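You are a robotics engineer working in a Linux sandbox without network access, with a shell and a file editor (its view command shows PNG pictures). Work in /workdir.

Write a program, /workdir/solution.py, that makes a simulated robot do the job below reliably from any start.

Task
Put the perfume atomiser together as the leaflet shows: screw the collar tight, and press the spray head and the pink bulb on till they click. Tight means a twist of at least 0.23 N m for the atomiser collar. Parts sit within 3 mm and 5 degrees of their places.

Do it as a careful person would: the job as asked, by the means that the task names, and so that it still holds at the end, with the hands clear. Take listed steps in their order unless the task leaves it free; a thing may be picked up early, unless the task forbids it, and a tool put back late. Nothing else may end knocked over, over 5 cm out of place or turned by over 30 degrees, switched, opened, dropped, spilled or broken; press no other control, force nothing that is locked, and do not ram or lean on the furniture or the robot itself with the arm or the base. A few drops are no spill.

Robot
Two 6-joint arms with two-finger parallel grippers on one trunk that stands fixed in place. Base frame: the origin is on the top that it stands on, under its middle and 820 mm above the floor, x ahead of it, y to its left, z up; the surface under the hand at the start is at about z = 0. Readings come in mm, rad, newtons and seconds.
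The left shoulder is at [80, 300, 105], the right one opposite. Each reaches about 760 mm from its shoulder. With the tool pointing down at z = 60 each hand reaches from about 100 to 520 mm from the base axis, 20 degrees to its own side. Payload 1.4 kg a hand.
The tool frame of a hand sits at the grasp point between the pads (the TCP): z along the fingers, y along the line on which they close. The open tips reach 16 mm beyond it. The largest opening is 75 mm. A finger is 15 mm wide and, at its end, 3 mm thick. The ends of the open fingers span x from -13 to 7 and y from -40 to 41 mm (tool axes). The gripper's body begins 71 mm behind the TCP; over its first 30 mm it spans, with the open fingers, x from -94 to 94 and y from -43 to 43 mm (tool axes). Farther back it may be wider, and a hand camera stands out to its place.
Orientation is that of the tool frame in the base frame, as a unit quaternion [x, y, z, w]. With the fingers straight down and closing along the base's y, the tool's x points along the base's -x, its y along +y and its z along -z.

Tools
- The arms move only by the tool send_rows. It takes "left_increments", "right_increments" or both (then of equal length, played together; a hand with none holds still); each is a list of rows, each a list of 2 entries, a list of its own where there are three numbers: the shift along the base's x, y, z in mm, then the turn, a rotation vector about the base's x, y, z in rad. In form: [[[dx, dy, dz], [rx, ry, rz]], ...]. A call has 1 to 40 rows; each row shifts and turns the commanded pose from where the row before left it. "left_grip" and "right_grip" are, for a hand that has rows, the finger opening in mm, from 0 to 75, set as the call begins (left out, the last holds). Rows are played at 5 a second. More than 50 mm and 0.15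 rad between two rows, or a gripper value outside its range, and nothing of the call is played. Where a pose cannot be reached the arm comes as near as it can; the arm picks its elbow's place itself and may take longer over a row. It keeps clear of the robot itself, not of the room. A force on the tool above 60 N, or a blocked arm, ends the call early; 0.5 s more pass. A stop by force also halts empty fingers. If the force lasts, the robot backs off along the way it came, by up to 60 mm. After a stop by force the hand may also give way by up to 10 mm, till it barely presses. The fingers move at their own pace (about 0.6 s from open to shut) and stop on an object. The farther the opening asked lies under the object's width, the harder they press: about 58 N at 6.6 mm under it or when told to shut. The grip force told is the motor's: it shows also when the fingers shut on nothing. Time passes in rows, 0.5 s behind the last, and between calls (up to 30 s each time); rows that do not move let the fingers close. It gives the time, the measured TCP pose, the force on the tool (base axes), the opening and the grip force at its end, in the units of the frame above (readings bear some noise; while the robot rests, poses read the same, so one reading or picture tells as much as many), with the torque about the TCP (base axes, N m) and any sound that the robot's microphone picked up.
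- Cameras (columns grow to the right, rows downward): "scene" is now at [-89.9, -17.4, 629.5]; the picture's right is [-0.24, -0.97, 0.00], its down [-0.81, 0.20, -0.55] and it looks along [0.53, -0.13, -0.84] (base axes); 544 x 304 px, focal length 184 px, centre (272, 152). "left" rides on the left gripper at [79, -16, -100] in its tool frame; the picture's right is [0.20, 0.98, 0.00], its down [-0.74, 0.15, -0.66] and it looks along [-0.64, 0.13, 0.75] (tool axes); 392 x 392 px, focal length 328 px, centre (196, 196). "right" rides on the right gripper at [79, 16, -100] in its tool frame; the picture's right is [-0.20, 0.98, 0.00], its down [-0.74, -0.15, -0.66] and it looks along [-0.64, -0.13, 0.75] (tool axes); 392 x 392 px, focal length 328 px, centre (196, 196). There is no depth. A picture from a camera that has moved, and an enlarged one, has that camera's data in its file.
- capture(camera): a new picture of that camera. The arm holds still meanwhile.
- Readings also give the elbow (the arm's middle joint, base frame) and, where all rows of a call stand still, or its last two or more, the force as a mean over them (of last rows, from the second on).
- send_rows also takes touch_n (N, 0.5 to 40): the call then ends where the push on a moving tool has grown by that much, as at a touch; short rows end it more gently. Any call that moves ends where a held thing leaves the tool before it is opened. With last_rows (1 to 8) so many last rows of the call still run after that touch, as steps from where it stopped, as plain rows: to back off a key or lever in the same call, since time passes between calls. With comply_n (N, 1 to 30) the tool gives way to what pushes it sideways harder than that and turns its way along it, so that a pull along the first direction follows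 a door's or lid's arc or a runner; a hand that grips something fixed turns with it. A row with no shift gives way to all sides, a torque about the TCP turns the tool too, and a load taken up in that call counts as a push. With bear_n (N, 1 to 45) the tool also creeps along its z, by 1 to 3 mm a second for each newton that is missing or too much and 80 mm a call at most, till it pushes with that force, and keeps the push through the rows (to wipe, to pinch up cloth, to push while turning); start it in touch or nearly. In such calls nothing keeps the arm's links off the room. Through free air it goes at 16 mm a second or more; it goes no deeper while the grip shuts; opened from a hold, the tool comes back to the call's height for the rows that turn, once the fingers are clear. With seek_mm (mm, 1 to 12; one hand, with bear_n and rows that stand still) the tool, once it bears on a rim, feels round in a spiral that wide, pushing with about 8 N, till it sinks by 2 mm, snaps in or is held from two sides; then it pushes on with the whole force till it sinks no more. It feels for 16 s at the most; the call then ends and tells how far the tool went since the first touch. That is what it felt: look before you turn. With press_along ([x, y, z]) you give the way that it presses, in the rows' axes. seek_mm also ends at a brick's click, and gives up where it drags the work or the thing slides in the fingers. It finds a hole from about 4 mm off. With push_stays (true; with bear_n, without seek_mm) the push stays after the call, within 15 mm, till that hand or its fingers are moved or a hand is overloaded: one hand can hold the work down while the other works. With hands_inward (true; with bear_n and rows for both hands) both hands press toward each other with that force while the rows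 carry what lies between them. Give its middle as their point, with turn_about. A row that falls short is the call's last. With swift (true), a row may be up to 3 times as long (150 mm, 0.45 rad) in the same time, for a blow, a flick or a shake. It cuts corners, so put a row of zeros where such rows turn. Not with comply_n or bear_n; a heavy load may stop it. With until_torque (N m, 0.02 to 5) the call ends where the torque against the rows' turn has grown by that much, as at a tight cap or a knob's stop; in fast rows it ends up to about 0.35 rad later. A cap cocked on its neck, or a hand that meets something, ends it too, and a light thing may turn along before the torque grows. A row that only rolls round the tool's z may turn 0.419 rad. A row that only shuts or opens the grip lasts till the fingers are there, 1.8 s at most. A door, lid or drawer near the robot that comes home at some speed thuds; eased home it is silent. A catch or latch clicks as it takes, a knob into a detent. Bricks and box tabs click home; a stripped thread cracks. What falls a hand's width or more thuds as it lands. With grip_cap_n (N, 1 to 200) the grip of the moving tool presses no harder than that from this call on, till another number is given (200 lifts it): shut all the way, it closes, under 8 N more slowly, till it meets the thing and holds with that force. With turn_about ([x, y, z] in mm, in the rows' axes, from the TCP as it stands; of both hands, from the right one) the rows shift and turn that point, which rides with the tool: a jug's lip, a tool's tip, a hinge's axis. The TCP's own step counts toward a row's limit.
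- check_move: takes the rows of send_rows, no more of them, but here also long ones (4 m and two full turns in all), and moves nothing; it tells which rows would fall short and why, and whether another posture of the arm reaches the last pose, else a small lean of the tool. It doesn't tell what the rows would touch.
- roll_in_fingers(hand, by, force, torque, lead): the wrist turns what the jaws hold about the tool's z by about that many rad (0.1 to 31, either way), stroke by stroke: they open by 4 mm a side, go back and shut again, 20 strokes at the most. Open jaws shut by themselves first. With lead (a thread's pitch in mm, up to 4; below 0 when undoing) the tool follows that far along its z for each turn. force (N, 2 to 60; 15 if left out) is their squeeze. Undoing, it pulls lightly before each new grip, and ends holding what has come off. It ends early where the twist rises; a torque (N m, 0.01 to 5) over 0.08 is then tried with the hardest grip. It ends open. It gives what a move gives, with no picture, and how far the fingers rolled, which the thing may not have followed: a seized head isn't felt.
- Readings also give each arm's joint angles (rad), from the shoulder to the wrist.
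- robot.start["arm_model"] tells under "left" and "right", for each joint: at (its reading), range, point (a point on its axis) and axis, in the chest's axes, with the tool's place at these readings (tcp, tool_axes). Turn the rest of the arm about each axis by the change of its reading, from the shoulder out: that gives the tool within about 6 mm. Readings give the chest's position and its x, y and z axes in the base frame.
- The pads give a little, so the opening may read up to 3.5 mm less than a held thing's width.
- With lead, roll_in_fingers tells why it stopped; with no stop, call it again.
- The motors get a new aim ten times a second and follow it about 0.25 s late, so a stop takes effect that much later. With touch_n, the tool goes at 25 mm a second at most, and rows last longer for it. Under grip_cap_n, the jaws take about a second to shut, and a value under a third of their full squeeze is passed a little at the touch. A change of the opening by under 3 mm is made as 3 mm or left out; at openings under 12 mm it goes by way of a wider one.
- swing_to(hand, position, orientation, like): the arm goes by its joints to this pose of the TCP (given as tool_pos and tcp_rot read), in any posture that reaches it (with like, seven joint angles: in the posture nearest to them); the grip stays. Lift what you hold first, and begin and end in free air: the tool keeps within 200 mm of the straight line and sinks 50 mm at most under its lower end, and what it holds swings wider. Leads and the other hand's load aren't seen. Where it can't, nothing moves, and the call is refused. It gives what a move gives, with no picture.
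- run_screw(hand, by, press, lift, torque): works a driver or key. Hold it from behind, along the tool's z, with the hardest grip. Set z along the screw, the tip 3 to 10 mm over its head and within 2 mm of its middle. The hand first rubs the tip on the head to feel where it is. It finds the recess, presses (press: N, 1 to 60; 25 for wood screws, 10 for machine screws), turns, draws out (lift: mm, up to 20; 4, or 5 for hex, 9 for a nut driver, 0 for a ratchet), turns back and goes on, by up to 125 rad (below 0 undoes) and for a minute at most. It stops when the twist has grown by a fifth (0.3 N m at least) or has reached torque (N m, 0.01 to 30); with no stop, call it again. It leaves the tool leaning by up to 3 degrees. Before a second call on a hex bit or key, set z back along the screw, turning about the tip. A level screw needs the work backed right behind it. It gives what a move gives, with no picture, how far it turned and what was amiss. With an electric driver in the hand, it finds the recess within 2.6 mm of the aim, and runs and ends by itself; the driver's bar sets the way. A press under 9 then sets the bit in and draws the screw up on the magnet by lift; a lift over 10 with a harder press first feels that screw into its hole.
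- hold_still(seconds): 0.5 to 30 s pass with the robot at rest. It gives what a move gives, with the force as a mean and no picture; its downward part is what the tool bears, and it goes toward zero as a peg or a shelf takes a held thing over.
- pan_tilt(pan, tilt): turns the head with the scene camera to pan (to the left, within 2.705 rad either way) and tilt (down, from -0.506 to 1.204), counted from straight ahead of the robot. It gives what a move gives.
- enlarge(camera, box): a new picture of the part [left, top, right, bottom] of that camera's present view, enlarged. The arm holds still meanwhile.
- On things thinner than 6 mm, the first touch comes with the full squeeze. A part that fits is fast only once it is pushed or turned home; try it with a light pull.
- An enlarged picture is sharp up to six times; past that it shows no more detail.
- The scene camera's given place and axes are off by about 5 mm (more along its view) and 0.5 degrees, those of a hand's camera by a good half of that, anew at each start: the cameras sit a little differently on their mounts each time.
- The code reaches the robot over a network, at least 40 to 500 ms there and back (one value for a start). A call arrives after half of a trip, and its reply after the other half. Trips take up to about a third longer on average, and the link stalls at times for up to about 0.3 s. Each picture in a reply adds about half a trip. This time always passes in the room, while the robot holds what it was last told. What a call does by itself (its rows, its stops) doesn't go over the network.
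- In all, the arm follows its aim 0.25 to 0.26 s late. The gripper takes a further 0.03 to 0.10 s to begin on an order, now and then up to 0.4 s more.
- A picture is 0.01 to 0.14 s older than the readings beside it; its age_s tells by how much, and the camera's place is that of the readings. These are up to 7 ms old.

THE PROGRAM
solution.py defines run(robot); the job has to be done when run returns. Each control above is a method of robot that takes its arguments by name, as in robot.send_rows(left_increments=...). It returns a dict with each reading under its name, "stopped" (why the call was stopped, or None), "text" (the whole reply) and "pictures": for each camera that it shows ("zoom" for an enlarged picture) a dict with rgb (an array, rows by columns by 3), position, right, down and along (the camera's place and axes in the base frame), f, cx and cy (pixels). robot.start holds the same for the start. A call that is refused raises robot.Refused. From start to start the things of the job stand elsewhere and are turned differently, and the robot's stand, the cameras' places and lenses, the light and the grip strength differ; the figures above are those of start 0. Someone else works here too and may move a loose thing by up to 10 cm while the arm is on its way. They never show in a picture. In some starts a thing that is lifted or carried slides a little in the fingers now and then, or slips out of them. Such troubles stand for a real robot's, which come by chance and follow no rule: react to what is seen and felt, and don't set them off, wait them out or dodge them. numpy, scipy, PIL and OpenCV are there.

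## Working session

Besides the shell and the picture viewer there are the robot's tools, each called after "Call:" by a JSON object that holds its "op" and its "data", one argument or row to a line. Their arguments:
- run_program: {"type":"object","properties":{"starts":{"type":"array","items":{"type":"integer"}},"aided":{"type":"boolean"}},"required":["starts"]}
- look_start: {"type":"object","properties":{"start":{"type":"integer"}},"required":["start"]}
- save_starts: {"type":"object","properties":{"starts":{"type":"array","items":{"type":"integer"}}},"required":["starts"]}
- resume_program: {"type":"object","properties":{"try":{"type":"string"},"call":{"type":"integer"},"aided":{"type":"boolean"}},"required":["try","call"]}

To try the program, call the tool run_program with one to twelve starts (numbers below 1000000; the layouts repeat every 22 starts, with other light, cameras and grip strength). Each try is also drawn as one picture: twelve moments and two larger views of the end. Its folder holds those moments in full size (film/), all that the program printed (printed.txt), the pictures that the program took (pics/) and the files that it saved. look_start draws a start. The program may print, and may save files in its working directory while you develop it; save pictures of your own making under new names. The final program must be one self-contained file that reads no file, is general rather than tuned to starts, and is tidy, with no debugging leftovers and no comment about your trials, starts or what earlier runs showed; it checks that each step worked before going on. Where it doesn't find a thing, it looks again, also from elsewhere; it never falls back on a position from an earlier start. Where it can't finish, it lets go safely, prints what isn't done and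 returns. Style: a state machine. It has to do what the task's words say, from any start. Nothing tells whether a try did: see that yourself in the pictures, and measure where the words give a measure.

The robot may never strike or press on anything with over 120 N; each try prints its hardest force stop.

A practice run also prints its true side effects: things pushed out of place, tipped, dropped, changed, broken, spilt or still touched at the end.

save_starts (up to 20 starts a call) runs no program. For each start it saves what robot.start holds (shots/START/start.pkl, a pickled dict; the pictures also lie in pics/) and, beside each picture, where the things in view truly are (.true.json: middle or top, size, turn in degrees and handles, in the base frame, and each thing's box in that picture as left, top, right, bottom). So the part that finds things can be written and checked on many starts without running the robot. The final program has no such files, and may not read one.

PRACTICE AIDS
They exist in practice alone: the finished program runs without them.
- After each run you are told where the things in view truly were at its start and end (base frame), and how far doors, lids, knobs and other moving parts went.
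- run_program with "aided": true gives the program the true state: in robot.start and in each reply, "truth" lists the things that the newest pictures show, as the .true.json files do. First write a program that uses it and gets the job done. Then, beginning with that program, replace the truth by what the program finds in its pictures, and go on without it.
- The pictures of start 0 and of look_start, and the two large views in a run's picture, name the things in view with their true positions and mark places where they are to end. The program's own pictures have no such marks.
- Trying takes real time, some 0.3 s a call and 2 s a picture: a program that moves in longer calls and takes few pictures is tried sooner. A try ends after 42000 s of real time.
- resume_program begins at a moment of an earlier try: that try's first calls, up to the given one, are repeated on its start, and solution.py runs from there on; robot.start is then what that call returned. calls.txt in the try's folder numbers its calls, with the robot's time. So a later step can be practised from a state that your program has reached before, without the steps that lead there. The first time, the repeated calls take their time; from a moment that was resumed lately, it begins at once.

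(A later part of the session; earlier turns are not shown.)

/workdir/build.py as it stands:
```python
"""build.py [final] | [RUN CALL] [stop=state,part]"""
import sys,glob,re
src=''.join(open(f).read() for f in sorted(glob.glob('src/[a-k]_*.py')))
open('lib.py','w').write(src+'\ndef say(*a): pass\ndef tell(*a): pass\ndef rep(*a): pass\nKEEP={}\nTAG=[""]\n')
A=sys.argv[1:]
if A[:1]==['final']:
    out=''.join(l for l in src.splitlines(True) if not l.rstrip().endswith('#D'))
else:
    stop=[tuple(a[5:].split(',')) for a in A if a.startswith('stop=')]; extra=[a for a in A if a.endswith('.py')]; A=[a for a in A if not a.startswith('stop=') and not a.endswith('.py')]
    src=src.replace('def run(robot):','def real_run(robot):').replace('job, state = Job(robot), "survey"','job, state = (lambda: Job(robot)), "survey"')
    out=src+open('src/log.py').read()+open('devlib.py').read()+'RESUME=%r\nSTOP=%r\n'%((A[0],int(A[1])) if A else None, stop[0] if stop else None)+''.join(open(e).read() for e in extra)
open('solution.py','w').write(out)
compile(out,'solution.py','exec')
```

```bash
cd /workdir && cat src/k_2job.py
```

```text
# --------------------------------------------------------------------- job

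TIGHT = 0.45
HARDEST_PRESS = 56.0
TRIES = 4
PARKS = {"right": ([190, -90, 70], tool_frame(-0.45, 0.25)), "left": ([250, -70, 225], tool_frame(-0.3, 0.9))}

# The state to go on from when a state has run into trouble.
FALLBACK = {"enter": "take", "stand_up": "take", "put_away": "take", "steady": "face", "twist": "face",
            "seat": "check", "push_home": "check", "screw": "check", "aim": "check"}


class Job:
    """The state machine. Each state is a method that returns the name of the next state."""

    def __init__(self, robot):
        self.right, self.left = Arm(robot, "right"), Arm(robot, "left")
        self.room = Room([self.right, self.left])
        self.scene = Scene(self.right, self.room)
        self.parts = list(SEATS)
        self.carrying, self.steadying = False, False
        self.clicked, self.tight = False, False
        self.push, self.turned, self.askew = 10.0, 0.0, 0.0
        self.lost, self.resume = None, None
        self.work_place, self.bearing = None, None
        self.troubles = Counter()

    @property
    def part(self):
        """The part that is next to be fitted."""
        return self.parts[0]

    # ------------------------------------------------------------- skills

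    def approach(self, thing, grip, R, within=0.7):
        """Lowers the open right hand round a thing that it hovers over."""
        p, R = grasp_pose(thing, grip, R)
        self.right.move(p + 6 * UP, R, step=10)
        self.right.settle(p, R, within=within)

    def grasp(self, thing, grip, R, within=0.7):
        arm = self.right
        self.approach(thing, grip, R, within)
        arm.grip(0, grip.force)
        arm.hold(thing)
        rep(arm, 'gripped')  #D
        if not -4.5 < arm.opening - grip.width * thing.scale < 1.5:
            raise Trouble("the fingers did not close on the part")

    def release(self, opening, height=26.0):
        self.right.grip(min(75.0, opening))
        self.right.held, self.carrying = None, False
        self.right.rise(height)

    def hover(self, thing, grip, R):
        """Brings the open right hand over a thing."""
        self.right.grip(grip.width + PLAY)
        p = grasp_pose(thing, grip, R)[0]
        travel(self.right, self.room, *self.right.pose_at(self.right.joints_near(p + HOVER * UP, R)))

    def park(self, arm):
        place, R = PARKS[arm.name]
        travel(arm, self.room, arm.shoulder + place, R)

    def pick_up(self, grip, R, lift):
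        arm, scene, name = self.right, self.scene, self.part
        self.hover(scene.things[name], grip, R)
        scene.confirm(name)
        self.grasp(scene.things[name], grip, R)
        arm.held.shape, self.carrying = SHAPES[name], True
        scene.forget(name)
        arm.shift(UP * lift, step=5)

    def set_down(self):
        arm, name = self.right, self.part
        p, R = best_set_down(self.scene, name)
        travel(arm, self.room, p + lift_for(name) * UP, R)
        arm.settle(p + (lift_for(name) - 6) * UP, R, within=1.5)
        arm.move(p + 4 * UP, R, step=4)
        arm.dip(arm.pose[0][2] - p[2] + 0.5, 1.5)
        rep(arm, 'set down')  #D
        self.scene.place(name, self.scene.on_stand(name) if name == "tube" else arm.load)
        self.release(GRIPS[name].width + PLAY, 50.0)

    def carry_flacon(self, goal):
        """Moves the flacon, low over the board, by its neck or its collar."""
        arm, scene = self.right, self.scene
        turn = wrap(heading(goal.R[:, 0]) - heading(scene.flacon.R[:, 0]))
        level, corner = carry_way(scene, goal.p)
        grip = GRIPS["flacon"]
        if "collar" in scene.seats:
            grip = GRIPS["collar"]._replace(height=scene.seats["collar"] + GRIPS["collar"].height)
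        yaw = (arm.outward(scene.flacon.p) + arm.outward(goal.p) - turn) / 2

        def ease(R):
            poses = [grasp_pose(scene.flacon, grip, turn_onto(UP, scene.flacon.axis) @ R),
                     grasp_pose(goal, grip, rot_z(turn) @ R)]
            lifted = [(p + UP * (level + 11 - scene.board.middle[2]), R) for p, R in poses]
            hidden = self.room.hidden(arm, poses[0][0] + HOVER * UP, poses[0][1], scene.flacon.bounds())
            return self.room.ease(arm, poses + lifted, grip.width, ["flacon"]) - 15 * max(0.0, hidden - 0.1)

        R = max((tool_frame(yaw + aside, tilt) for tilt in (0, 0.15, 0.3) for aside in (0, 0.7, -0.7, 1.4, -1.4)), key=ease)
        say('carry', scene.flacon.p, 'to', goal.p, 'turn', turn, 'ease', ease(R))  #D
        start = turn_onto(UP, scene.flacon.axis) @ R
        self.hover(scene.flacon, grip, start)
        scene.confirm("flacon")
        self.grasp(scene.flacon, grip, start, within=1.0)
        arm.shift(UP * (level - scene.flacon.p[2]), step=4)
        p, R = arm.pose_to_bring(0, goal.p, rot_z(turn) @ R)
        arm.shift((corner - scene.flacon.p) * [1, 1, 0], step=8)
        arm.turn(arm.held.p, turn / 2)
        arm.move(p + UP * (level - goal.p[2]), R, step=8)
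        arm.move(p - 1.5 * UP, R, step=2)
        scene.place("flacon", scene.flacon.posed(np.r_[arm.load.p[:2], goal.p[2]], goal.R))
        self.release(grip.width + PLAY)
        scene.confirm("flacon")
        tell('flacon')  #D

    def line_up(self, R, correction, gap):
        """Hovers with the held part's mouth a gap over the tip that it has to pass. Returns the tip's height."""
        arm, scene, name = self.right, self.scene, self.part
        goal = None
        for _ in range(4):
            tip = scene.flacon.point(TIPS[name])
            if name != "tube" or arm.sees(scene.flacon.point(40)):
                tip = scene.see_tip(name, scene.confirm_top(9.0 if goal is None else 4.0, 1.5))
            if goal is not None and norm((tip - goal)[:2]) < 0.6:
                break
            p, R = arm.pose_to_bring(MOUTHS[name], tip + correction, R, 9.0 * (name in PUSHES))
            if goal is None:
                arm.move(np.r_[p[:2], arm.aimed_pose[0][2]], R, step=8)
                arm.move(p + (gap + 2.5) * UP, R, step=5)
            arm.settle(p, R, above=gap)
            goal = tip
        return tip[2]

    def goes_on(self, tip_height, gap):
        """Lowers the held part onto the tip, and on toward its seat if it slides there. Returns whether it did."""
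        arm, name = self.right, self.part
        arm.dip(gap + 6)
        rep(arm, 'dipped')  #D
        first = tip_height - arm.load.point(MOUTHS[name])[2]
        if first < 4.2 and (first > 1.2 or name in PUSHES):
            arm.bear(0, 9 if name in PUSHES else 6, rest=2)
        depth = tip_height - arm.load.point(MOUTHS[name])[2]
        say('ENTRY', name, first, 'depth', depth); tell(name, 'tube')  #D
        if depth < (2.8 if name == "head" and depth > first + 1.4 else 4.2):
            return False
        if name in PUSHES:
            return True
        foot = self.scene.flacon.point(SEATS[name] + RELEASES[name])
        arm.move(*arm.pose_to_bring(0, foot, arm.aimed_pose[1]), step=3)
        rep(arm, 'down')  #D
        if name != "collar" and arm.load.p[2] > foot[2] + 8:
            arm.rise(TIPS[name] - MOUTHS[name] - SEATS[name])
            raise Trouble("the %s sticks on its way down" % name)
        return True

    def press(self):
        """Presses down harder and harder until the part clicks, or the hand sinks further than its joints give."""
        arm, force = self.right, 0.0
        deepest = self.scene.flacon.point(SEATS[self.part])[2] - 15
        while not self.heard_click() and force < HARDEST_PRESS and arm.load.p[2] > deepest:
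            arm.bear(force, force + 4, rest=2)
            force += 4
            rep(arm, 'press %d' % force)  #D
        arm.bear(force, 0)

    def stroke(self, angle):
        """Turns the held collar. Bearing down keeps the flacon still until the collar meets its seat."""
        arm, self.turned = self.right, angle
        arm.bear(0, self.push, rest=0)
        arm.turn(arm.held.p, -angle, push=self.push)
        rep(arm, 'STROKE %.2f push %d' % (angle, self.push))  #D
        arm.bear(self.push, 0)
        strayed = (self.work_place - arm.load.p) * [1, 1, 0]
        if norm(strayed) > 12 and self.scene.seats["collar"] < SEATS["collar"] + THREAD - 1.5:
            say('strayed', strayed)  #D
            arm.shift(10 * UP, step=4)
            arm.shift((self.work_place - arm.load.p) * [1, 1, 0], step=5)
            arm.shift(-11 * UP, step=3)
        flacon, self.scene.labelled = self.scene.flacon, False
        self.scene.note("flacon", flacon.posed(np.r_[arm.load.p[:2], flacon.p[2]]))

    def look_at_seat(self):
        """Hovers over the part last put on, from other sides too if it does not show. Returns it with its height."""
        scene, name = self.scene, self.part
        for aside in (0.0, -0.6, -1.2):
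            yaw = self.right.outward(scene.flacon.p) + aside
            R = tool_frame(yaw + STROKE / 2) if name == "collar" else tool_frame(yaw, 0.3)
            self.hover(scene.on_flacon(name), GRIPS[name], R)
            shot = scene.confirm("flacon", 16.0, loose=name)
            with suppress(Missing):
                return scene.see_seat(name, shot)
        raise Missing(name)

    def heard_click(self):
        self.clicked = self.clicked or any("snap" in sound or "click" in sound for sound in self.right.sounds)
        return self.clicked

    def next_part(self):
        self.parts.pop(0)
        self.clicked = False
        self.right.sounds.clear()
        return "make_room" if self.parts else "finish"

    # ------------------------------------------------------------- states

    def survey(self):
        scene = self.scene
        shots = scene.survey()
        for name in STANDS:
            scene.place(name, scene.on_stand(name))
        scene.find("collar", shots)
        scene.find("flacon", shots)
        return "make_room"

    def search(self):
        self.scene.find(self.lost)
        self.lost = None
        return "make_room" if self.resume == "take" else self.resume

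    def make_room(self):
        """Sees to it that the flacon stands where the rest of the work can be done."""
        scene, flacon = self.scene, self.scene.flacon
        if self.part == "head" and not scene.labelled:
            return "put_away" if self.carrying else "face"
        goal = best_work_pose(scene, self.left)
        if self.part != "head" or best_grasp(self.right, self.room, "head", scene.things["head"], [flacon])[0] > 2:
            goal = goal.posed(goal.p, rot_z(heading(flacon.R[:, 0])))
        if norm(goal.p - flacon.p) > 1 or norm(goal.R[:, 0] - flacon.R[:, 0]) > 0.1:
            if self.carrying:
                return "put_away"
            self.carry_flacon(goal)
        self.work_place = goal.p
        return "take"

    def take(self):
        arm, scene, name = self.right, self.scene, self.part
        if not self.carrying:
            ease, R, _ = best_grasp(arm, self.room, name, scene.things[name], [scene.flacon])
            say('grasp', name, 'ease', ease, 'z', R[:, 2], 'x', R[:, 0])  #D
            if ease < -1.5:
                return "stand_up"
            self.pick_up(GRIPS[name], R, lift_for(name))
        scene.see_held(name)
        return "enter"

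    def stand_up(self):
        """Takes up a part that cannot be gripped as usual, to set it down upright. The tube is just held at a slant."""
        name = self.part
        self.count_trouble("the %s cannot be set upright" % name)
        grip, R = best_regrip(self.right, self.room, name, self.scene.things[name])
        say('regrip', name, 'z', R[:, 2], 'x', R[:, 0])  #D
        self.pick_up(grip, R, 12.0)
        return "take" if name == "tube" else "put_away"

    def put_away(self):
        self.set_down()
        self.scene.find(self.part, guess=self.scene.things[self.part])
        return "make_room"

    def enter(self):
        """Sets the held part's mouth over its tip, and feels whether it goes on."""
        arm, scene, name = self.right, self.scene, self.part
        correction, gap = np.zeros(3), 8.5 if name in PUSHES else 4.5
        for attempt in range(6):
            ease, (p, R) = best_entry(arm, self.room, name, scene.flacon)
            say('entry ease', ease)  #D
            if ease < -3:
                self.count_trouble("the %s cannot be brought over the flacon" % name)
                return "put_away"
            if attempt == 0:
                if not arm.sees(scene.flacon.point(35), (p, R)):
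                    scene.turn_to(scene.flacon.bounds(), 0.0)
                    scene.confirm("flacon")
                travel(arm, self.room, p, R)
            else:
                arm.move(p, R, step=5)
            scene.see_held(name)
            R = head_frame(arm, scene.flacon) if name == "head" else R
            if self.goes_on(self.line_up(R, correction, gap), gap):
                return "seat"
            correction = correction + scene.see_miss(name)
            arm.dip(-10.5)
        raise Trouble("the %s does not go on" % name)

    def seat(self):
        """Presses the part home, or gives the collar its first stroke, and lets go."""
        name, self.carrying = self.part, False
        self.scene.note_seat(name, SEATS[name] + THREAD * (name == "collar"))
        if name in PUSHES:
            self.press()
        if name == "collar":
            self.stroke(STROKE)
        self.release(GRIPS[name].width + PLAY)
        return "check"

    def check(self):
        """Looks how far the part is above its seat, and decides what it needs."""
        scene, name = self.scene, self.part
        before = scene.seats[name]
        part, height = self.look_at_seat()
        tell(name, 'flacon')  #D
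        gap = height - SEATS[name]
        scene.note_seat(name, height)
        if name == "collar" and gap < THREAD + 6 and not self.tight:
            stuck = before - height < 0.4 * self.turned * LEAD
            self.push += 4 * stuck
            return "face" if gap < (1.5 if stuck else 0.3) or self.push > 22 else "screw"
        if name in PUSHES and gap < 11 and not self.heard_click():
            return "push_home"
        if gap > 3.5 and not self.heard_click():
            scene.unseat(name, part)
            self.count_trouble("the %s does not sit in its place" % name)
            return "take"
        scene.note_seat(name, SEATS[name])
        self.askew = heading(part.R[:, 0] @ scene.on_flacon(name).R) if name == "head" else 0.0
        if name == 'head': say('ASKEW', np.degrees(self.askew))  #D
        return "aim" if abs(self.askew) > 0.05 else self.next_part()

    def aim(self):
        """Turns the spray head on its stem till the nozzle is over the label. Bearing down keeps the flacon still."""
        arm, scene, grip = self.right, self.scene, GRIPS["head"]
        self.count_trouble("the nozzle does not come over the label")
        head = scene.on_flacon("head")
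        head = head.swung(head.p, UP * self.askew)
        R = best_grasp(arm, self.room, "head", head, [scene.flacon])[1]
        self.hover(head, grip, R)
        scene.confirm("flacon", loose="head")
        self.grasp(head.posed(scene.on_flacon("head").p), grip, R)
        self.push = max(22.0, self.push + 5)
        arm.bear(0, self.push)
        arm.turn(arm.held.p, -self.askew, step=0.04, push=self.push)
        arm.bear(self.push, 0)
        self.release(grip.width + PLAY)
        return "check"

    def push_home(self):
        """Presses on the part from above with the fingertips, which cannot slide past it."""
        arm, scene, name = self.right, self.scene, self.part
        self.count_trouble("the %s does not click" % name)
        part, grip = scene.on_flacon(name), PUSHES[name]
        R = tool_frame(arm.outward(part.p))
        R = arm.pose_at(arm.joints_near(part.point(grip.height + grip.reach + 10), R))[1]
        self.approach(part, grip, R)
        arm.grip(grip.width * part.scale)
        arm.hold(part)
        self.press()
        self.release(grip.width + PLAY)
        return "check"

    def screw(self):
        """Runs the collar down by one more stroke, which ends just past where it should meet its seat."""
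        arm, scene = self.right, self.scene
        self.grasp(scene.on_flacon("collar"), GRIPS["collar"], tool_frame(arm.outward(scene.flacon.p) + STROKE / 2), 1.0)
        scene.see_held("collar")
        self.stroke(min(STROKE, (scene.seats["collar"] - SEATS["collar"]) / LEAD + 0.5))
        self.release(GRIPS["collar"].width + PLAY)
        return "check"

    def face(self):
        """Finds the label, and turns the flacon to suit the left hand and the spray head."""
        scene = self.scene
        for turn in (0.0, -1.6, 1.6):
            if not scene.labelled:
                scene.turn_to(scene.flacon.bounds(), turn, least_tilt=0.15)
                scene.confirm("flacon")
        if not scene.labelled:
            self.count_trouble("the flacon's label was not found")
            self.carry_flacon(scene.flacon.posed(scene.flacon.p, rot_z(-2.6) @ scene.flacon.R))
            return "face"
        if self.tight:
            return "check" if self.part == "collar" else "make_room"
        goal = best_work_pose(scene, self.left)
        if norm(goal.p - scene.flacon.p) > 1 or norm(goal.R[:, 0] - scene.flacon.R[:, 0]) > 0.2:
            self.carry_flacon(goal)
        return "steady"

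    def steady(self):
        """The left hand takes hold of the flacon."""
        left, scene = self.left, self.scene
        self.park(self.right)
        scene.calibrate_helper(left)
        ease, self.bearing = best_twist(self.right, left, self.room, scene.flacon)
        above, (p, R) = twist_poses(scene.flacon, self.bearing)[0]
        travel(left, self.room, *above)
        TAG[0] = 'left hover'  #D
        flacon, shots = scene.flacon, [left.shoot()]
        found, share = refine(flacon, flacon.leeway(4.0), shots, best_shift(flacon, shots, 10, 0.5, axes=shots[0].axes.T[:2]))
        say('left hover', ease, found.p - flacon.p, share)  #D
        if share < 0.3:
            raise Missing("flacon")
        p = p + found.p - flacon.p
        self.steadying = True
        left.move(p + 26 * UP, R, step=10)
        left.settle(p + 24 * UP, R, within=1.2)
        left.move(p, R, step=4)
        left.grip(0, 35)
        rep(left, 'left grip'); left.shoot(); tell('flacon')  #D
        if not 54 < left.opening / flacon.scale < 66:
            raise Trouble("the left hand did not get hold of the flacon")
        return "twist"

    def twist(self):
        """Tightens the collar against the left hand until both wrists feel the twist."""
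        arm, left, scene = self.right, self.left, self.scene
        arm.grip(TWIST_OPENING)
        travel(arm, self.room, *twist_poses(scene.flacon, self.bearing)[1][0])
        scene.confirm("flacon", lowest=46.0)
        p, R = twist_poses(scene.flacon, self.bearing)[1][1]
        for _ in range(16):
            arm.move(p, R, step=8)
            arm.settle(p, R, within=1.0)
            arm.grip(0)
            arm.hold(scene.on_flacon("collar"))
            for _ in range(8):
                arm.turn(arm.held.p, -LAST_TWIST / 8, step=0.04)
                left.read(arm.reply)
                say('TWIST', arm.torque[2], left.torque[2], arm.opening, arm.force)  #D
                self.tight = min(arm.torque[2], -left.torque[2]) > 0.3 and arm.torque[2] - left.torque[2] > 2 * TIGHT
                if self.tight:
                    break
            arm.turn(arm.held.p, 0.04)
            arm.grip(TWIST_OPENING)
            arm.held = None
            if self.tight:
                TAG[0] = 'x'; arm.shoot(); tell('flacon', 'collar')  #D
                self.clear_hands()
                return "check"
        raise Trouble("the collar does not get tight")

    def finish(self):
        self.park(self.right)
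        print("The atomiser is put together.")
        return "done"

    # ----------------------------------------------------------- troubles

    def clear_hands(self):
        """Lets go of all but a carried part, and takes the left hand away."""
        arm, left = self.right, self.left
        arm.follow([arm.aim])
        if arm.held and not self.carrying:
            arm.grip(min(75.0, arm.opening + 16))
            arm.held = None
        if self.steadying:
            if norm(arm.pose[0] - left.pose[0]) < 80:
                arm.shift(-38 * arm.pose[1][:, 2], step=10)
            self.park(arm)
            left.grip(75)
            left.shift(80 * UP, step=10)
            self.steadying = False
        if left.pose[0][1] < 180:
            self.park(left)

    def count_trouble(self, reason, state=None):
        key = state or reason, len(self.parts)
        self.troubles[key] += 1
        if self.troubles[key] > TRIES:
            raise GiveUp(reason)

    def recover(self, state, trouble):
        """Brings the hands into a known state after trouble. Returns the state to go on with."""
        arm, scene = self.right, self.scene
        say('TROUBLE', state, self.parts[:1], repr(trouble), traceback.format_exc()[-700:] if not isinstance(trouble, Missing) else '')  #D
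        self.count_trouble(str(trouble), state)
        if state != "search":
            self.resume = FALLBACK.get(state, state)
        if self.carrying and arm.grip(0, GRIPS[self.part].force) < GRIPS[self.part].width * scene.board.scale - 5:
            self.carrying, self.lost, self.resume = False, self.part, "take"
        elif isinstance(trouble, Missing):
            self.lost = trouble.name
            if self.lost in scene.seats:
                scene.unseat(self.lost)
            if self.lost != "flacon":
                self.resume = "take"
        self.clear_hands()
        return "search" if self.lost else self.resume

    def give_up(self, reason):
        print("Not finished: %s. Still to be fitted: %s." % (reason, ", ".join(self.parts) or "nothing"))
        with suppress(Trouble, self.right.robot.Refused):
            self.clear_hands()
            if self.carrying:
                self.set_down()
            self.park(self.right)


def run(robot):
    job, state = Job(robot), "survey"
    job, state = dev_start(job, state)  #D
    while state != "done":
        try:
            dev_state(job, state)  #D
            try:
                state = getattr(job, state)()
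            except (Trouble, robot.Refused) as trouble:
                state = job.recover(state, trouble)
        except (GiveUp, Trouble, robot.Refused) as reason:
            say('GIVE UP', traceback.format_exc()[-700:])  #D
            return job.give_up(reason)
```

```bash
cd /workdir && cp -r src old/src_048 && python3 build.py final && wc solution.py && sed -n 1,480p solution.py
```

```text
  2179  12919 104841 solution.py
"""Puts the bulb atomiser together: dip tube, sealing ring, collar, spray head, bulb.

The right arm does the work, guided by its hand camera; the left one holds the flacon for the last twist.
Lengths are in mm, angles in rad. The sizes of the kit are those of the nominal
kit; its real scale, like every position, is measured anew in each run.
"""
import copy
from collections import Counter, namedtuple
from contextlib import suppress

import cv2
import numpy as np
from scipy.optimize import least_squares
from scipy.spatial.distance import cdist
from scipy.spatial.transform import Rotation

UP = np.array([0.0, 0.0, 1.0])


class Trouble(Exception):
    """A step did not work out; the state machine decides how to go on."""


class GiveUp(Exception):
    """The job cannot be finished."""


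class Missing(Trouble):
    """A thing is not where it was last seen."""

    def __init__(self, name):
        super().__init__("the %s is not where it was expected" % name)
        self.name = name


# ---------------------------------------------------------------- geometry

def rot_x(a):
    c, s = np.cos(a), np.sin(a)
    return np.array([[1, 0, 0], [0, c, -s], [0, s, c]])


def rot_y(a):
    c, s = np.cos(a), np.sin(a)
    return np.array([[c, 0, s], [0, 1, 0], [-s, 0, c]])


def rot_z(a):
    c, s = np.cos(a), np.sin(a)
    return np.array([[c, -s, 0], [s, c, 0], [0, 0, 1]])


def rot(vector):
    return Rotation.from_rotvec(vector).as_matrix()


def rot_vector(matrix):
    return Rotation.from_matrix(matrix).as_rotvec()


def norm(v):
    return np.linalg.norm(v, axis=-1)


def unit(v):
    return v / (norm(v)[..., None] + 1e-12)


def wrap(angle):
    return (angle + np.pi) % (2 * np.pi) - np.pi


def heading(v):
    return np.arctan2(v[1], v[0])


def angle_between(a, b):
    return np.arctan2(norm(np.cross(a, b)), np.dot(a, b))


def turn_onto(a, b):
    """The shortest rotation that takes direction a to direction b."""
    return rot(unit(np.cross(a, b)) * angle_between(a, b))


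# -------------------------------------------------------------- kinematics

SHOULDERS = {"right": np.array([60.0, -300.0, 105.0]), "left": np.array([60.0, 300.0, 105.0])}
JOINT_SIGN = np.array([1, 1, 1, 1, -1, -1.0])
JOINT_HOME = np.array([0, 0, np.pi / 2, np.pi / 2, np.pi / 2, 0])
JOINT_LOW = np.array([-2.583, -1.536, 0.035, -1.536, 0.035, -2.059])
JOINT_HIGH = np.array([3.019, 2.059, 3.054, 1.536, 3.107, 2.059])
UPPER_ARM, FOREARM, WRIST = 264.0, np.array([245.0, 0, 60.0]), 74.0
WRIST_TO_TCP = np.array([-44.0, 0, -166.3])
FINGERS_DOWN = np.diag([-1.0, 1.0, -1.0])


def forward(q):
    """Position, from the shoulder, and orientation of the TCP at the joint angles q."""
    a = JOINT_SIGN * (q - JOINT_HOME)
    pitch = a[1] + a[2] + a[3]
    in_plane = (np.array([20.0, 0, 0]) + rot_y(a[1])[:, 2] * UPPER_ARM
                + rot_y(a[1] + a[2]) @ FOREARM - rot_y(pitch)[:, 2] * WRIST)
    hand = rot_z(a[0]) @ rot_y(pitch) @ rot_x(a[4]) @ rot_z(a[5])
    return rot_z(a[0]) @ in_plane + hand @ WRIST_TO_TCP, hand @ FINGERS_DOWN


def inverse(p, R):
    """Joint angles for a pose of the TCP; NaN where it lies out of reach."""
    hand = R @ FINGERS_DOWN
    wrist = p - hand @ WRIST_TO_TCP
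    swing = heading(wrist)
    M = rot_z(-swing) @ hand
    pitch = np.arctan2(M[0, 2], M[2, 2])
    r = np.hypot(wrist[0], wrist[1]) - 20 + WRIST * np.sin(pitch)
    z = wrist[2] + WRIST * np.cos(pitch)
    cosine = (UPPER_ARM ** 2 + r * r + z * z - FOREARM @ FOREARM) / (2 * UPPER_ARM * np.hypot(r, z))
    if abs(cosine) > 1:
        return np.full(6, np.nan)
    lift = np.arctan2(r, z) - np.arccos(cosine)
    fore = (np.arctan2(FOREARM[2], FOREARM[0])
            - np.arctan2(z - UPPER_ARM * np.cos(lift), r - UPPER_ARM * np.sin(lift)))
    angles = [swing, lift, fore - lift, pitch - fore,
              np.arcsin(np.clip(-M[1, 2], -1, 1)), np.arctan2(M[1, 0], M[1, 1])]
    return JOINT_HOME + JOINT_SIGN * angles


def sag(q):
    """How far the links bend under their weight beyond what the motors read."""
    a = JOINT_SIGN * (q - JOINT_HOME)
    upper, fore, hand = np.sin(a[1]), np.cos(a[1] + a[2] - 0.24) - 1, -np.sin(a[1:4].sum())
    return 1e-3 * np.array([0, 2 * upper + 5 * fore + hand, 16 * fore + 6.5 * hand, 2.5 * hand, 8 * np.sin(a[4]), 0])


def joint_margin(q):
    """How far the nearest joint is from its stop; negative if q cannot be taken."""
    return -1.0 if np.isnan(q).any() else min((q - JOINT_LOW).min(), (JOINT_HIGH - q).min())


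def levers(q):
    """How far the TCP rises for each rad of each joint, in metres."""
    return np.array([forward(q + 1e-3 * e)[0][2] - forward(q)[0][2] for e in np.eye(6)])


def tool_frame(yaw, tilt=0.0, lean=0.0):
    """Fingers down with the camera looking along yaw, the tips swung ahead by tilt and aside by lean."""
    return rot_z(yaw) @ rot_y(-tilt) @ rot_x(lean) @ FINGERS_DOWN


# --------------------------------------------------------------------- arm

LIFT = np.eye(6)[1]


class Arm:
    """One arm: moves it in true coordinates despite its offsets and joint friction."""

    DEAD_BAND = np.array([7.0, 15, 16, 12, 13, 13]) * 1e-3
    BACKLASH = np.array([2.4, 0, 0, 0.3, 1.5, 0.9]) * 1e-3
    RUN_UP = np.array([1.0, 0.6, 1.0, -1, 1, 1]) * 0.02
    STIFFNESS = np.array([80.0, 80, 80, 20, 10, 10])

    def __init__(self, robot, name):
        self.robot, self.name = robot, name
        self.shoulder, self.offsets = SHOULDERS[name], np.zeros(6)
        self.mount_shift, self.mount_turn = np.zeros(3), np.zeros(3)
        self.side = np.zeros(6)
        self.sounds = []
        self.held, self.taken = None, None
        self.read(robot.start)
        self.rebase()
        picture = robot.start["pictures"][name]
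        p, R = self.pose_as_read
        place, axes = camera_as_read(picture)
        self.camera_place, self.camera_axes = R.T @ (place - p), R.T @ axes
        self.picture_size = picture["rgb"].shape[1]
        self.focal = picture["f"]

    def read(self, reply):
        self.reply = reply
        p, quaternion, self.force, self.torque = (np.array(reply[self.name + key], float) for key in
                                                  ("_tool_pos", "_tcp_rot", "_ft_force", "_wrist_torque"))
        self.pose_as_read = p, Rotation.from_quat(quaternion).as_matrix()
        self.motors = inverse(p - SHOULDERS[self.name], self.pose_as_read[1])
        self.q = self.motors + sag(self.motors) - self.side * self.BACKLASH
        self.opening = float(reply[self.name + "_opening"])

    def rebase(self):
        """Takes the measured pose as the commanded one, as the robot does after a stop."""
        self.command, self.lead = self.motors.copy(), self.motors.copy()
        self.aim = self.q.copy()
        self.bias = np.zeros(6)

    def pose_at(self, q):
        p, R = forward(q + self.offsets)
        return self.shoulder + p, R

    @property
    def pose(self):
        return self.pose_at(self.q)

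    @property
    def aimed_pose(self):
        return self.pose_at(self.aim)

    def joints_for(self, p, R):
        return inverse(p - self.shoulder, R) - self.offsets

    def joints_near(self, p, R, margin=0.05):
        """Joint angles for a pose, with the fingers swung outward as far as the wrist's stop demands."""
        axis = rot_z(self.outward(p))[:, 1]
        for tilt in np.arange(0, 0.9, 0.03):
            q = self.joints_for(p, rot(-axis * tilt) @ R)
            if q[3] < JOINT_HIGH[3] - margin:
                break
        return q

    def hold(self, thing, anew=True):
        """Notes that a thing of the room rides with the tool: newly taken, or just measured again."""
        p, R = self.pose
        self.held = thing.posed((thing.p - p) @ R, R.T @ thing.R)
        self.taken = self.held if anew else self.taken

    def in_room(self, thing):
        p, R = self.pose
        return thing.posed(p + R @ thing.p, R @ thing.R)

    @property
    def load(self):
        """The held thing, in the room."""
        return self.in_room(self.held)

    def pose_to_bring(self, height, p, R, to_dip=0.0):
        """The pose of the tool, turned about like R, that has that height of the held thing at p.

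        The thing is upright there, or will be after a dip of the given depth.
        """
        upright = rot_z(self.outward(p)) @ rot_y(-to_dip / self.radius(p)) @ UP
        R = turn_onto(R @ self.held.axis, upright) @ R
        return p - R @ self.held.point(height), R

    def outward(self, p):
        """Heading of a point as seen from the shoulder."""
        return heading(p - self.shoulder)

    def radius(self, p):
        return norm((p - self.shoulder)[..., :2])

    def camera_in_tool(self):
        return (self.camera_place + self.camera_axes @ self.mount_shift,
                self.camera_axes @ rot(self.mount_turn))

    def play(self, commands, **options):
        """Sends commanded joint angles as rows. Returns whether all of them were played."""
        poses = [forward(q) for q in [self.command] + commands]
        rows = [[(p1 - p0).tolist(), rot_vector(R1 @ R0.T).tolist()]
                for (p0, R0), (p1, R1) in zip(poses, poses[1:])]
        reply = self.robot.send_rows(**{self.name + "_increments": rows}, **options)
        self.read(reply)
        self.sounds += [str(reply["heard"])] if reply.get("heard") else []
        self.command = commands[-1].copy()
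        if reply["stopped"] or "out of reach" in reply["text"]:
            self.rebase()
            return False
        return True

    def follow(self, path, rest=1, push=0.0, **options):
        """Moves through joint angles, bearing down with push newtons (one value, or one for each step).

        Each joint's command leads it by its dead band, on the side to which it last moved.
        """
        commands, turned_at = [self.command], self.aim.copy()
        for q, force in zip(path, np.broadcast_to(push, len(path))):
            gone = q - turned_at
            moves = (gone * self.side > 1e-6) | (np.abs(gone) > 0.004)
            self.side = np.where(moves, np.sign(gone), self.side)
            turned_at = np.where(moves, q, turned_at)
            self.lead = np.where(moves, q - sag(q) + self.bias + self.side * self.DEAD_BAND, self.lead)
            goal = np.clip(self.lead - force * levers(q) / self.STIFFNESS, JOINT_LOW + 0.002, JOINT_HIGH - 0.002)
            commands += self.arc(commands[-1], goal, 1.55)
        commands = commands[1:] + commands[-1:] * rest
        self.aim = turned_at
        return all(self.play(commands[i:i + 40], **options) for i in range(0, len(commands), 40))

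    def bear(self, before, after, rest=1):
        """Changes the downward push gradually."""
        forces = np.linspace(before, after, int(abs(after - before) / 4) + 2)[1:]
        return self.follow([self.aim] * len(forces), rest, forces)

    def line(self, p, R=None, step=25.0):
        """Joint angles along the straight line from the aimed pose to another."""
        p0, R0 = self.aimed_pose
        turn = np.zeros(3) if R is None else rot_vector(R @ R0.T)
        count = int(max(1, np.ceil(norm(p - p0) / step), np.ceil(norm(turn) / 0.085)))
        return [self.joints_for(p0 + (p - p0) * t, rot(turn * t) @ R0)
                for t in np.arange(1, count + 1) / count]

    def arc(self, start, end, stride=1.0):
        """Joint angles along the straight line in joint space."""
        count = 1
        while True:
            path = [start + (end - start) * t for t in np.arange(count + 1) / count]
            poses = [forward(q) for q in path]
            if all(norm(p1 - p0) < 30 * stride and norm(rot_vector(R1 @ R0.T)) < 0.09 * stride
                   for (p0, R0), (p1, R1) in zip(poses, poses[1:])):
                return path[1:]
            count += 1 + count // 4

    def run(self, path, **options):
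        """Follows a path through free air."""
        if min(joint_margin(q) for q in path) < 0:
            raise Trouble("a pose is out of reach")
        if not self.follow(path, **options):
            raise Trouble("a move was stopped: %s" % (self.reply["stopped"] or "out of reach"))

    def move(self, p, R=None, step=25.0, **options):
        self.run(self.line(np.asarray(p, float), R, step), **options)

    def shift(self, by, step=25.0, **options):
        self.move(self.aimed_pose[0] + by, None, step, **options)

    def rise(self, height):
        p, R = self.aimed_pose
        self.run([self.joints_near(p + UP * z, R, 0.02) for z in np.linspace(0, height, int(height / 6) + 2)[1:]])

    def turn(self, pivot, angle, step=0.12, **options):
        """Turns the hand about the vertical through a point given in the tool's frame."""
        p, R = self.aimed_pose
        turns = [rot_z(a) for a in np.linspace(0, angle, int(abs(angle) / step) + 2)[1:]]
        self.run([self.joints_for(p + (R - turn @ R) @ pivot, turn @ R) for turn in turns], **options)

    def settle(self, p, R, above=0.0, within=0.5, tries=10):
        """Comes to rest, by short run-ups from above, where lowering the shoulder alone leads to a pose."""
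        goal = self.joints_for(p, R)
        hover = goal - LIFT * above / self.radius(p)
        for attempt in range(tries):
            self.run([hover - self.RUN_UP * k for k in (1, 1, 0.6, 0.27, 0)])
            self.bias = np.clip(self.bias + (hover - self.q) / (1 + 0.6 * min(attempt, 3)), -0.04, 0.04)
            height = self.pose[0][2] - self.pose_at(hover)[0][2]
            miss = norm((self.pose_at(self.q + goal - hover)[0] - p)[:2])
            if miss < within * (1 + 0.1 * attempt) and abs(height) < 1 + 0.2 * attempt:
                break
        return miss

    def dip(self, depth, step=2.0, **options):
        """Lowers the hand by the shoulder alone, which keeps it from straying sideways."""
        angle = depth / self.radius(self.pose[0])
        count = int(np.ceil(abs(depth) / step))
        self.lead = self.aim - sag(self.aim) + self.bias + 0.5 * self.side * self.DEAD_BAND
        return self.follow([self.aim + LIFT * angle * (i + 1) / count for i in range(count)], **options)

    def grip(self, opening, force=200):
        self.play([self.command], grip_cap_n=force, **{self.name + "_grip": float(opening)})
        return self.opening

    def shoot(self, centre=None, zoom=1.0):
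        """A picture of the hand camera, enlarged about a pixel if asked."""
        if zoom <= 1:
            return Shot(self, self.robot.capture(camera=self.name)["pictures"][self.name])
        half = int(self.picture_size / zoom / 2)
        u, v = np.clip(np.round(centre), half, self.picture_size - half).astype(int).tolist()
        reply = self.robot.enlarge(camera=self.name, box=[u - half, v - half, u + half, v + half])
        return Shot(self, reply["pictures"]["zoom"])

    def pixel_of(self, points, pose=None):
        """Where points of the room are expected in the hand camera's whole picture."""
        p, R = pose or self.pose
        place, axes = self.camera_in_tool()
        local = ((points - p) @ R - place) @ axes
        return local[..., :2] / np.maximum(local[..., 2:], 1.0) * self.focal + self.picture_size / 2

    def sees(self, points, pose=None):
        return np.abs(self.pixel_of(points, pose) / self.picture_size - 0.5).max() < 0.48

    def shoot_at(self, points, room=1.15):
        """A picture enlarged so that it just shows the given points."""
        pixels = self.pixel_of(np.asarray(points, float))
        low, high = pixels.min(0), pixels.max(0)
        return self.shoot((low + high) / 2, min(5.0, self.picture_size / (room * (high - low).max())))


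# ---------------------------------------------------------------- pictures

MAT_COLOUR = np.array([68.0, 92.0, 108.0], np.float32)
FINGER = np.array([[4, 0, 16], [-5, 0, 16], [4, 3, 16], [-5, 3, 16],
                   [6, 0, 0], [6, 5.5, 0], [-13, 0, 0], [-13, 5.5, 0],
                   [8, 0, -68], [8, 19, -48], [8, 21, -68], [-58, 0, -56], [-58, 21, -56]], float)
RAIL = np.array([[x, y, z] for x in (-94, 9) for y in (-58, 58) for z in (-66, -90)], float)


def camera_as_read(picture):
    axes = np.array([picture["right"], picture["down"], picture["along"]], float).T
    return np.array(picture["position"], float), Rotation.from_matrix(axes).as_matrix()


def sample(image, pixels):
    """Bilinear values of an image at pixel coordinates of any shape."""
    flat = np.asarray(pixels, np.float32).reshape(-1, 2) - 0.5
    count = len(flat)
    grid = np.resize(flat, (max(1, -(-count // 1024)) * 1024, 2)).reshape(-1, 1024, 2)
    values = cv2.remap(image, grid, None, cv2.INTER_LINEAR, borderMode=cv2.BORDER_REPLICATE)
    return values.reshape((-1,) + image.shape[2:])[:count].reshape(pixels.shape[:-1] + image.shape[2:])


def blur(image, sigma):
    return cv2.GaussianBlur(image, (0, 0), sigma)


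def fill_hull(mask, pixels):
    cv2.fillConvexPoly(mask, cv2.convexHull(np.clip(pixels, -5000, 5000).astype(np.int32)), 1)


class Shot:
    """A picture of the hand camera with the true pose of the camera and of the tool."""

    def __init__(self, arm, picture):
        self.rgb = np.asarray(picture["rgb"], np.float32)
        self.f, self.centre = picture["f"], np.array([picture["cx"], picture["cy"]], float)
        self.size = np.array(self.rgb.shape[1::-1])
        self.q, self.opening = arm.q.copy(), arm.opening
        p, R = arm.pose_as_read
        place, axes = camera_as_read(picture)
        self.read_place, self.read_axes = R.T @ (place - p), R.T @ axes
        self.locate(arm)

    def locate(self, arm):
        self.tcp, self.tool = arm.pose_at(self.q)
        self.place = self.tcp + self.tool @ (self.read_place + self.read_axes @ arm.mount_shift)
        self.axes = self.tool @ self.read_axes @ rot(arm.mount_turn)
        self.cache = {}

    def project(self, points):
        local = (points - self.place) @ self.axes
        return local[..., :2] / np.maximum(local[..., 2:], 1.0) * self.f + self.centre

    def rays(self, pixels):
        flat = (np.asarray(pixels, float) - self.centre) / self.f
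        return unit(np.concatenate([flat, np.ones_like(flat[..., :1])], -1)) @ self.axes.T

    def on_level(self, pixels, z):
        """Where the rays through pixels meet the level z."""
        rays = self.rays(pixels)
        return self.place + rays * (z - self.place[2]) / np.minimum(rays[..., 2:], -1e-3)

    def from_tool(self, points):
        return self.tcp + points @ self.tool.T

    def finger(self, side, points=FINGER):
        """Points of one finger in the room."""
        return self.from_tool((points + [0, self.opening / 2, 0]) * [1, side, 1])

    def pixels_per_mm(self, point):
        return self.f / norm(point - self.place)

    def hand_mask(self):
        """The pixels that the gripper covers."""
        if "hand" not in self.cache:
            mask = np.zeros(self.rgb.shape[:2], np.uint8)
            for side in (-1, 1):
                fill_hull(mask, self.project(self.finger(side, FINGER[:8])))
                fill_hull(mask, self.project(self.finger(side, FINGER[4:])))
            fill_hull(mask, self.project(self.from_tool(RAIL)))
            self.cache["hand"] = cv2.dilate(mask, np.ones((2 * int(self.f / 250) + 3,) * 2, np.uint8))
        return self.cache["hand"]

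    def behind_fingers(self, points):
        """Which points of the room the gripper hides."""
        eye, local = (self.place - self.tcp) @ self.tool, (points - self.tcp) @ self.tool
        between = np.abs(local[:, 1]) < self.opening / 2 + 2
        open_sight = between & (abs(eye[1]) < self.opening / 2) & (local[:, 2] > -55)
        return (sample(self.hand_mask(), self.project(points)) > 0) & ~open_sight & (local[:, 0] < 8)


# ------------------------------------------------------ board and calibration

MAT_HALF = np.array([184.6, 88.85])
BOARD_HALF, BOARD_THICK = np.array([190.0, 95.0]), 8.0


def mat_gain(shots):
```

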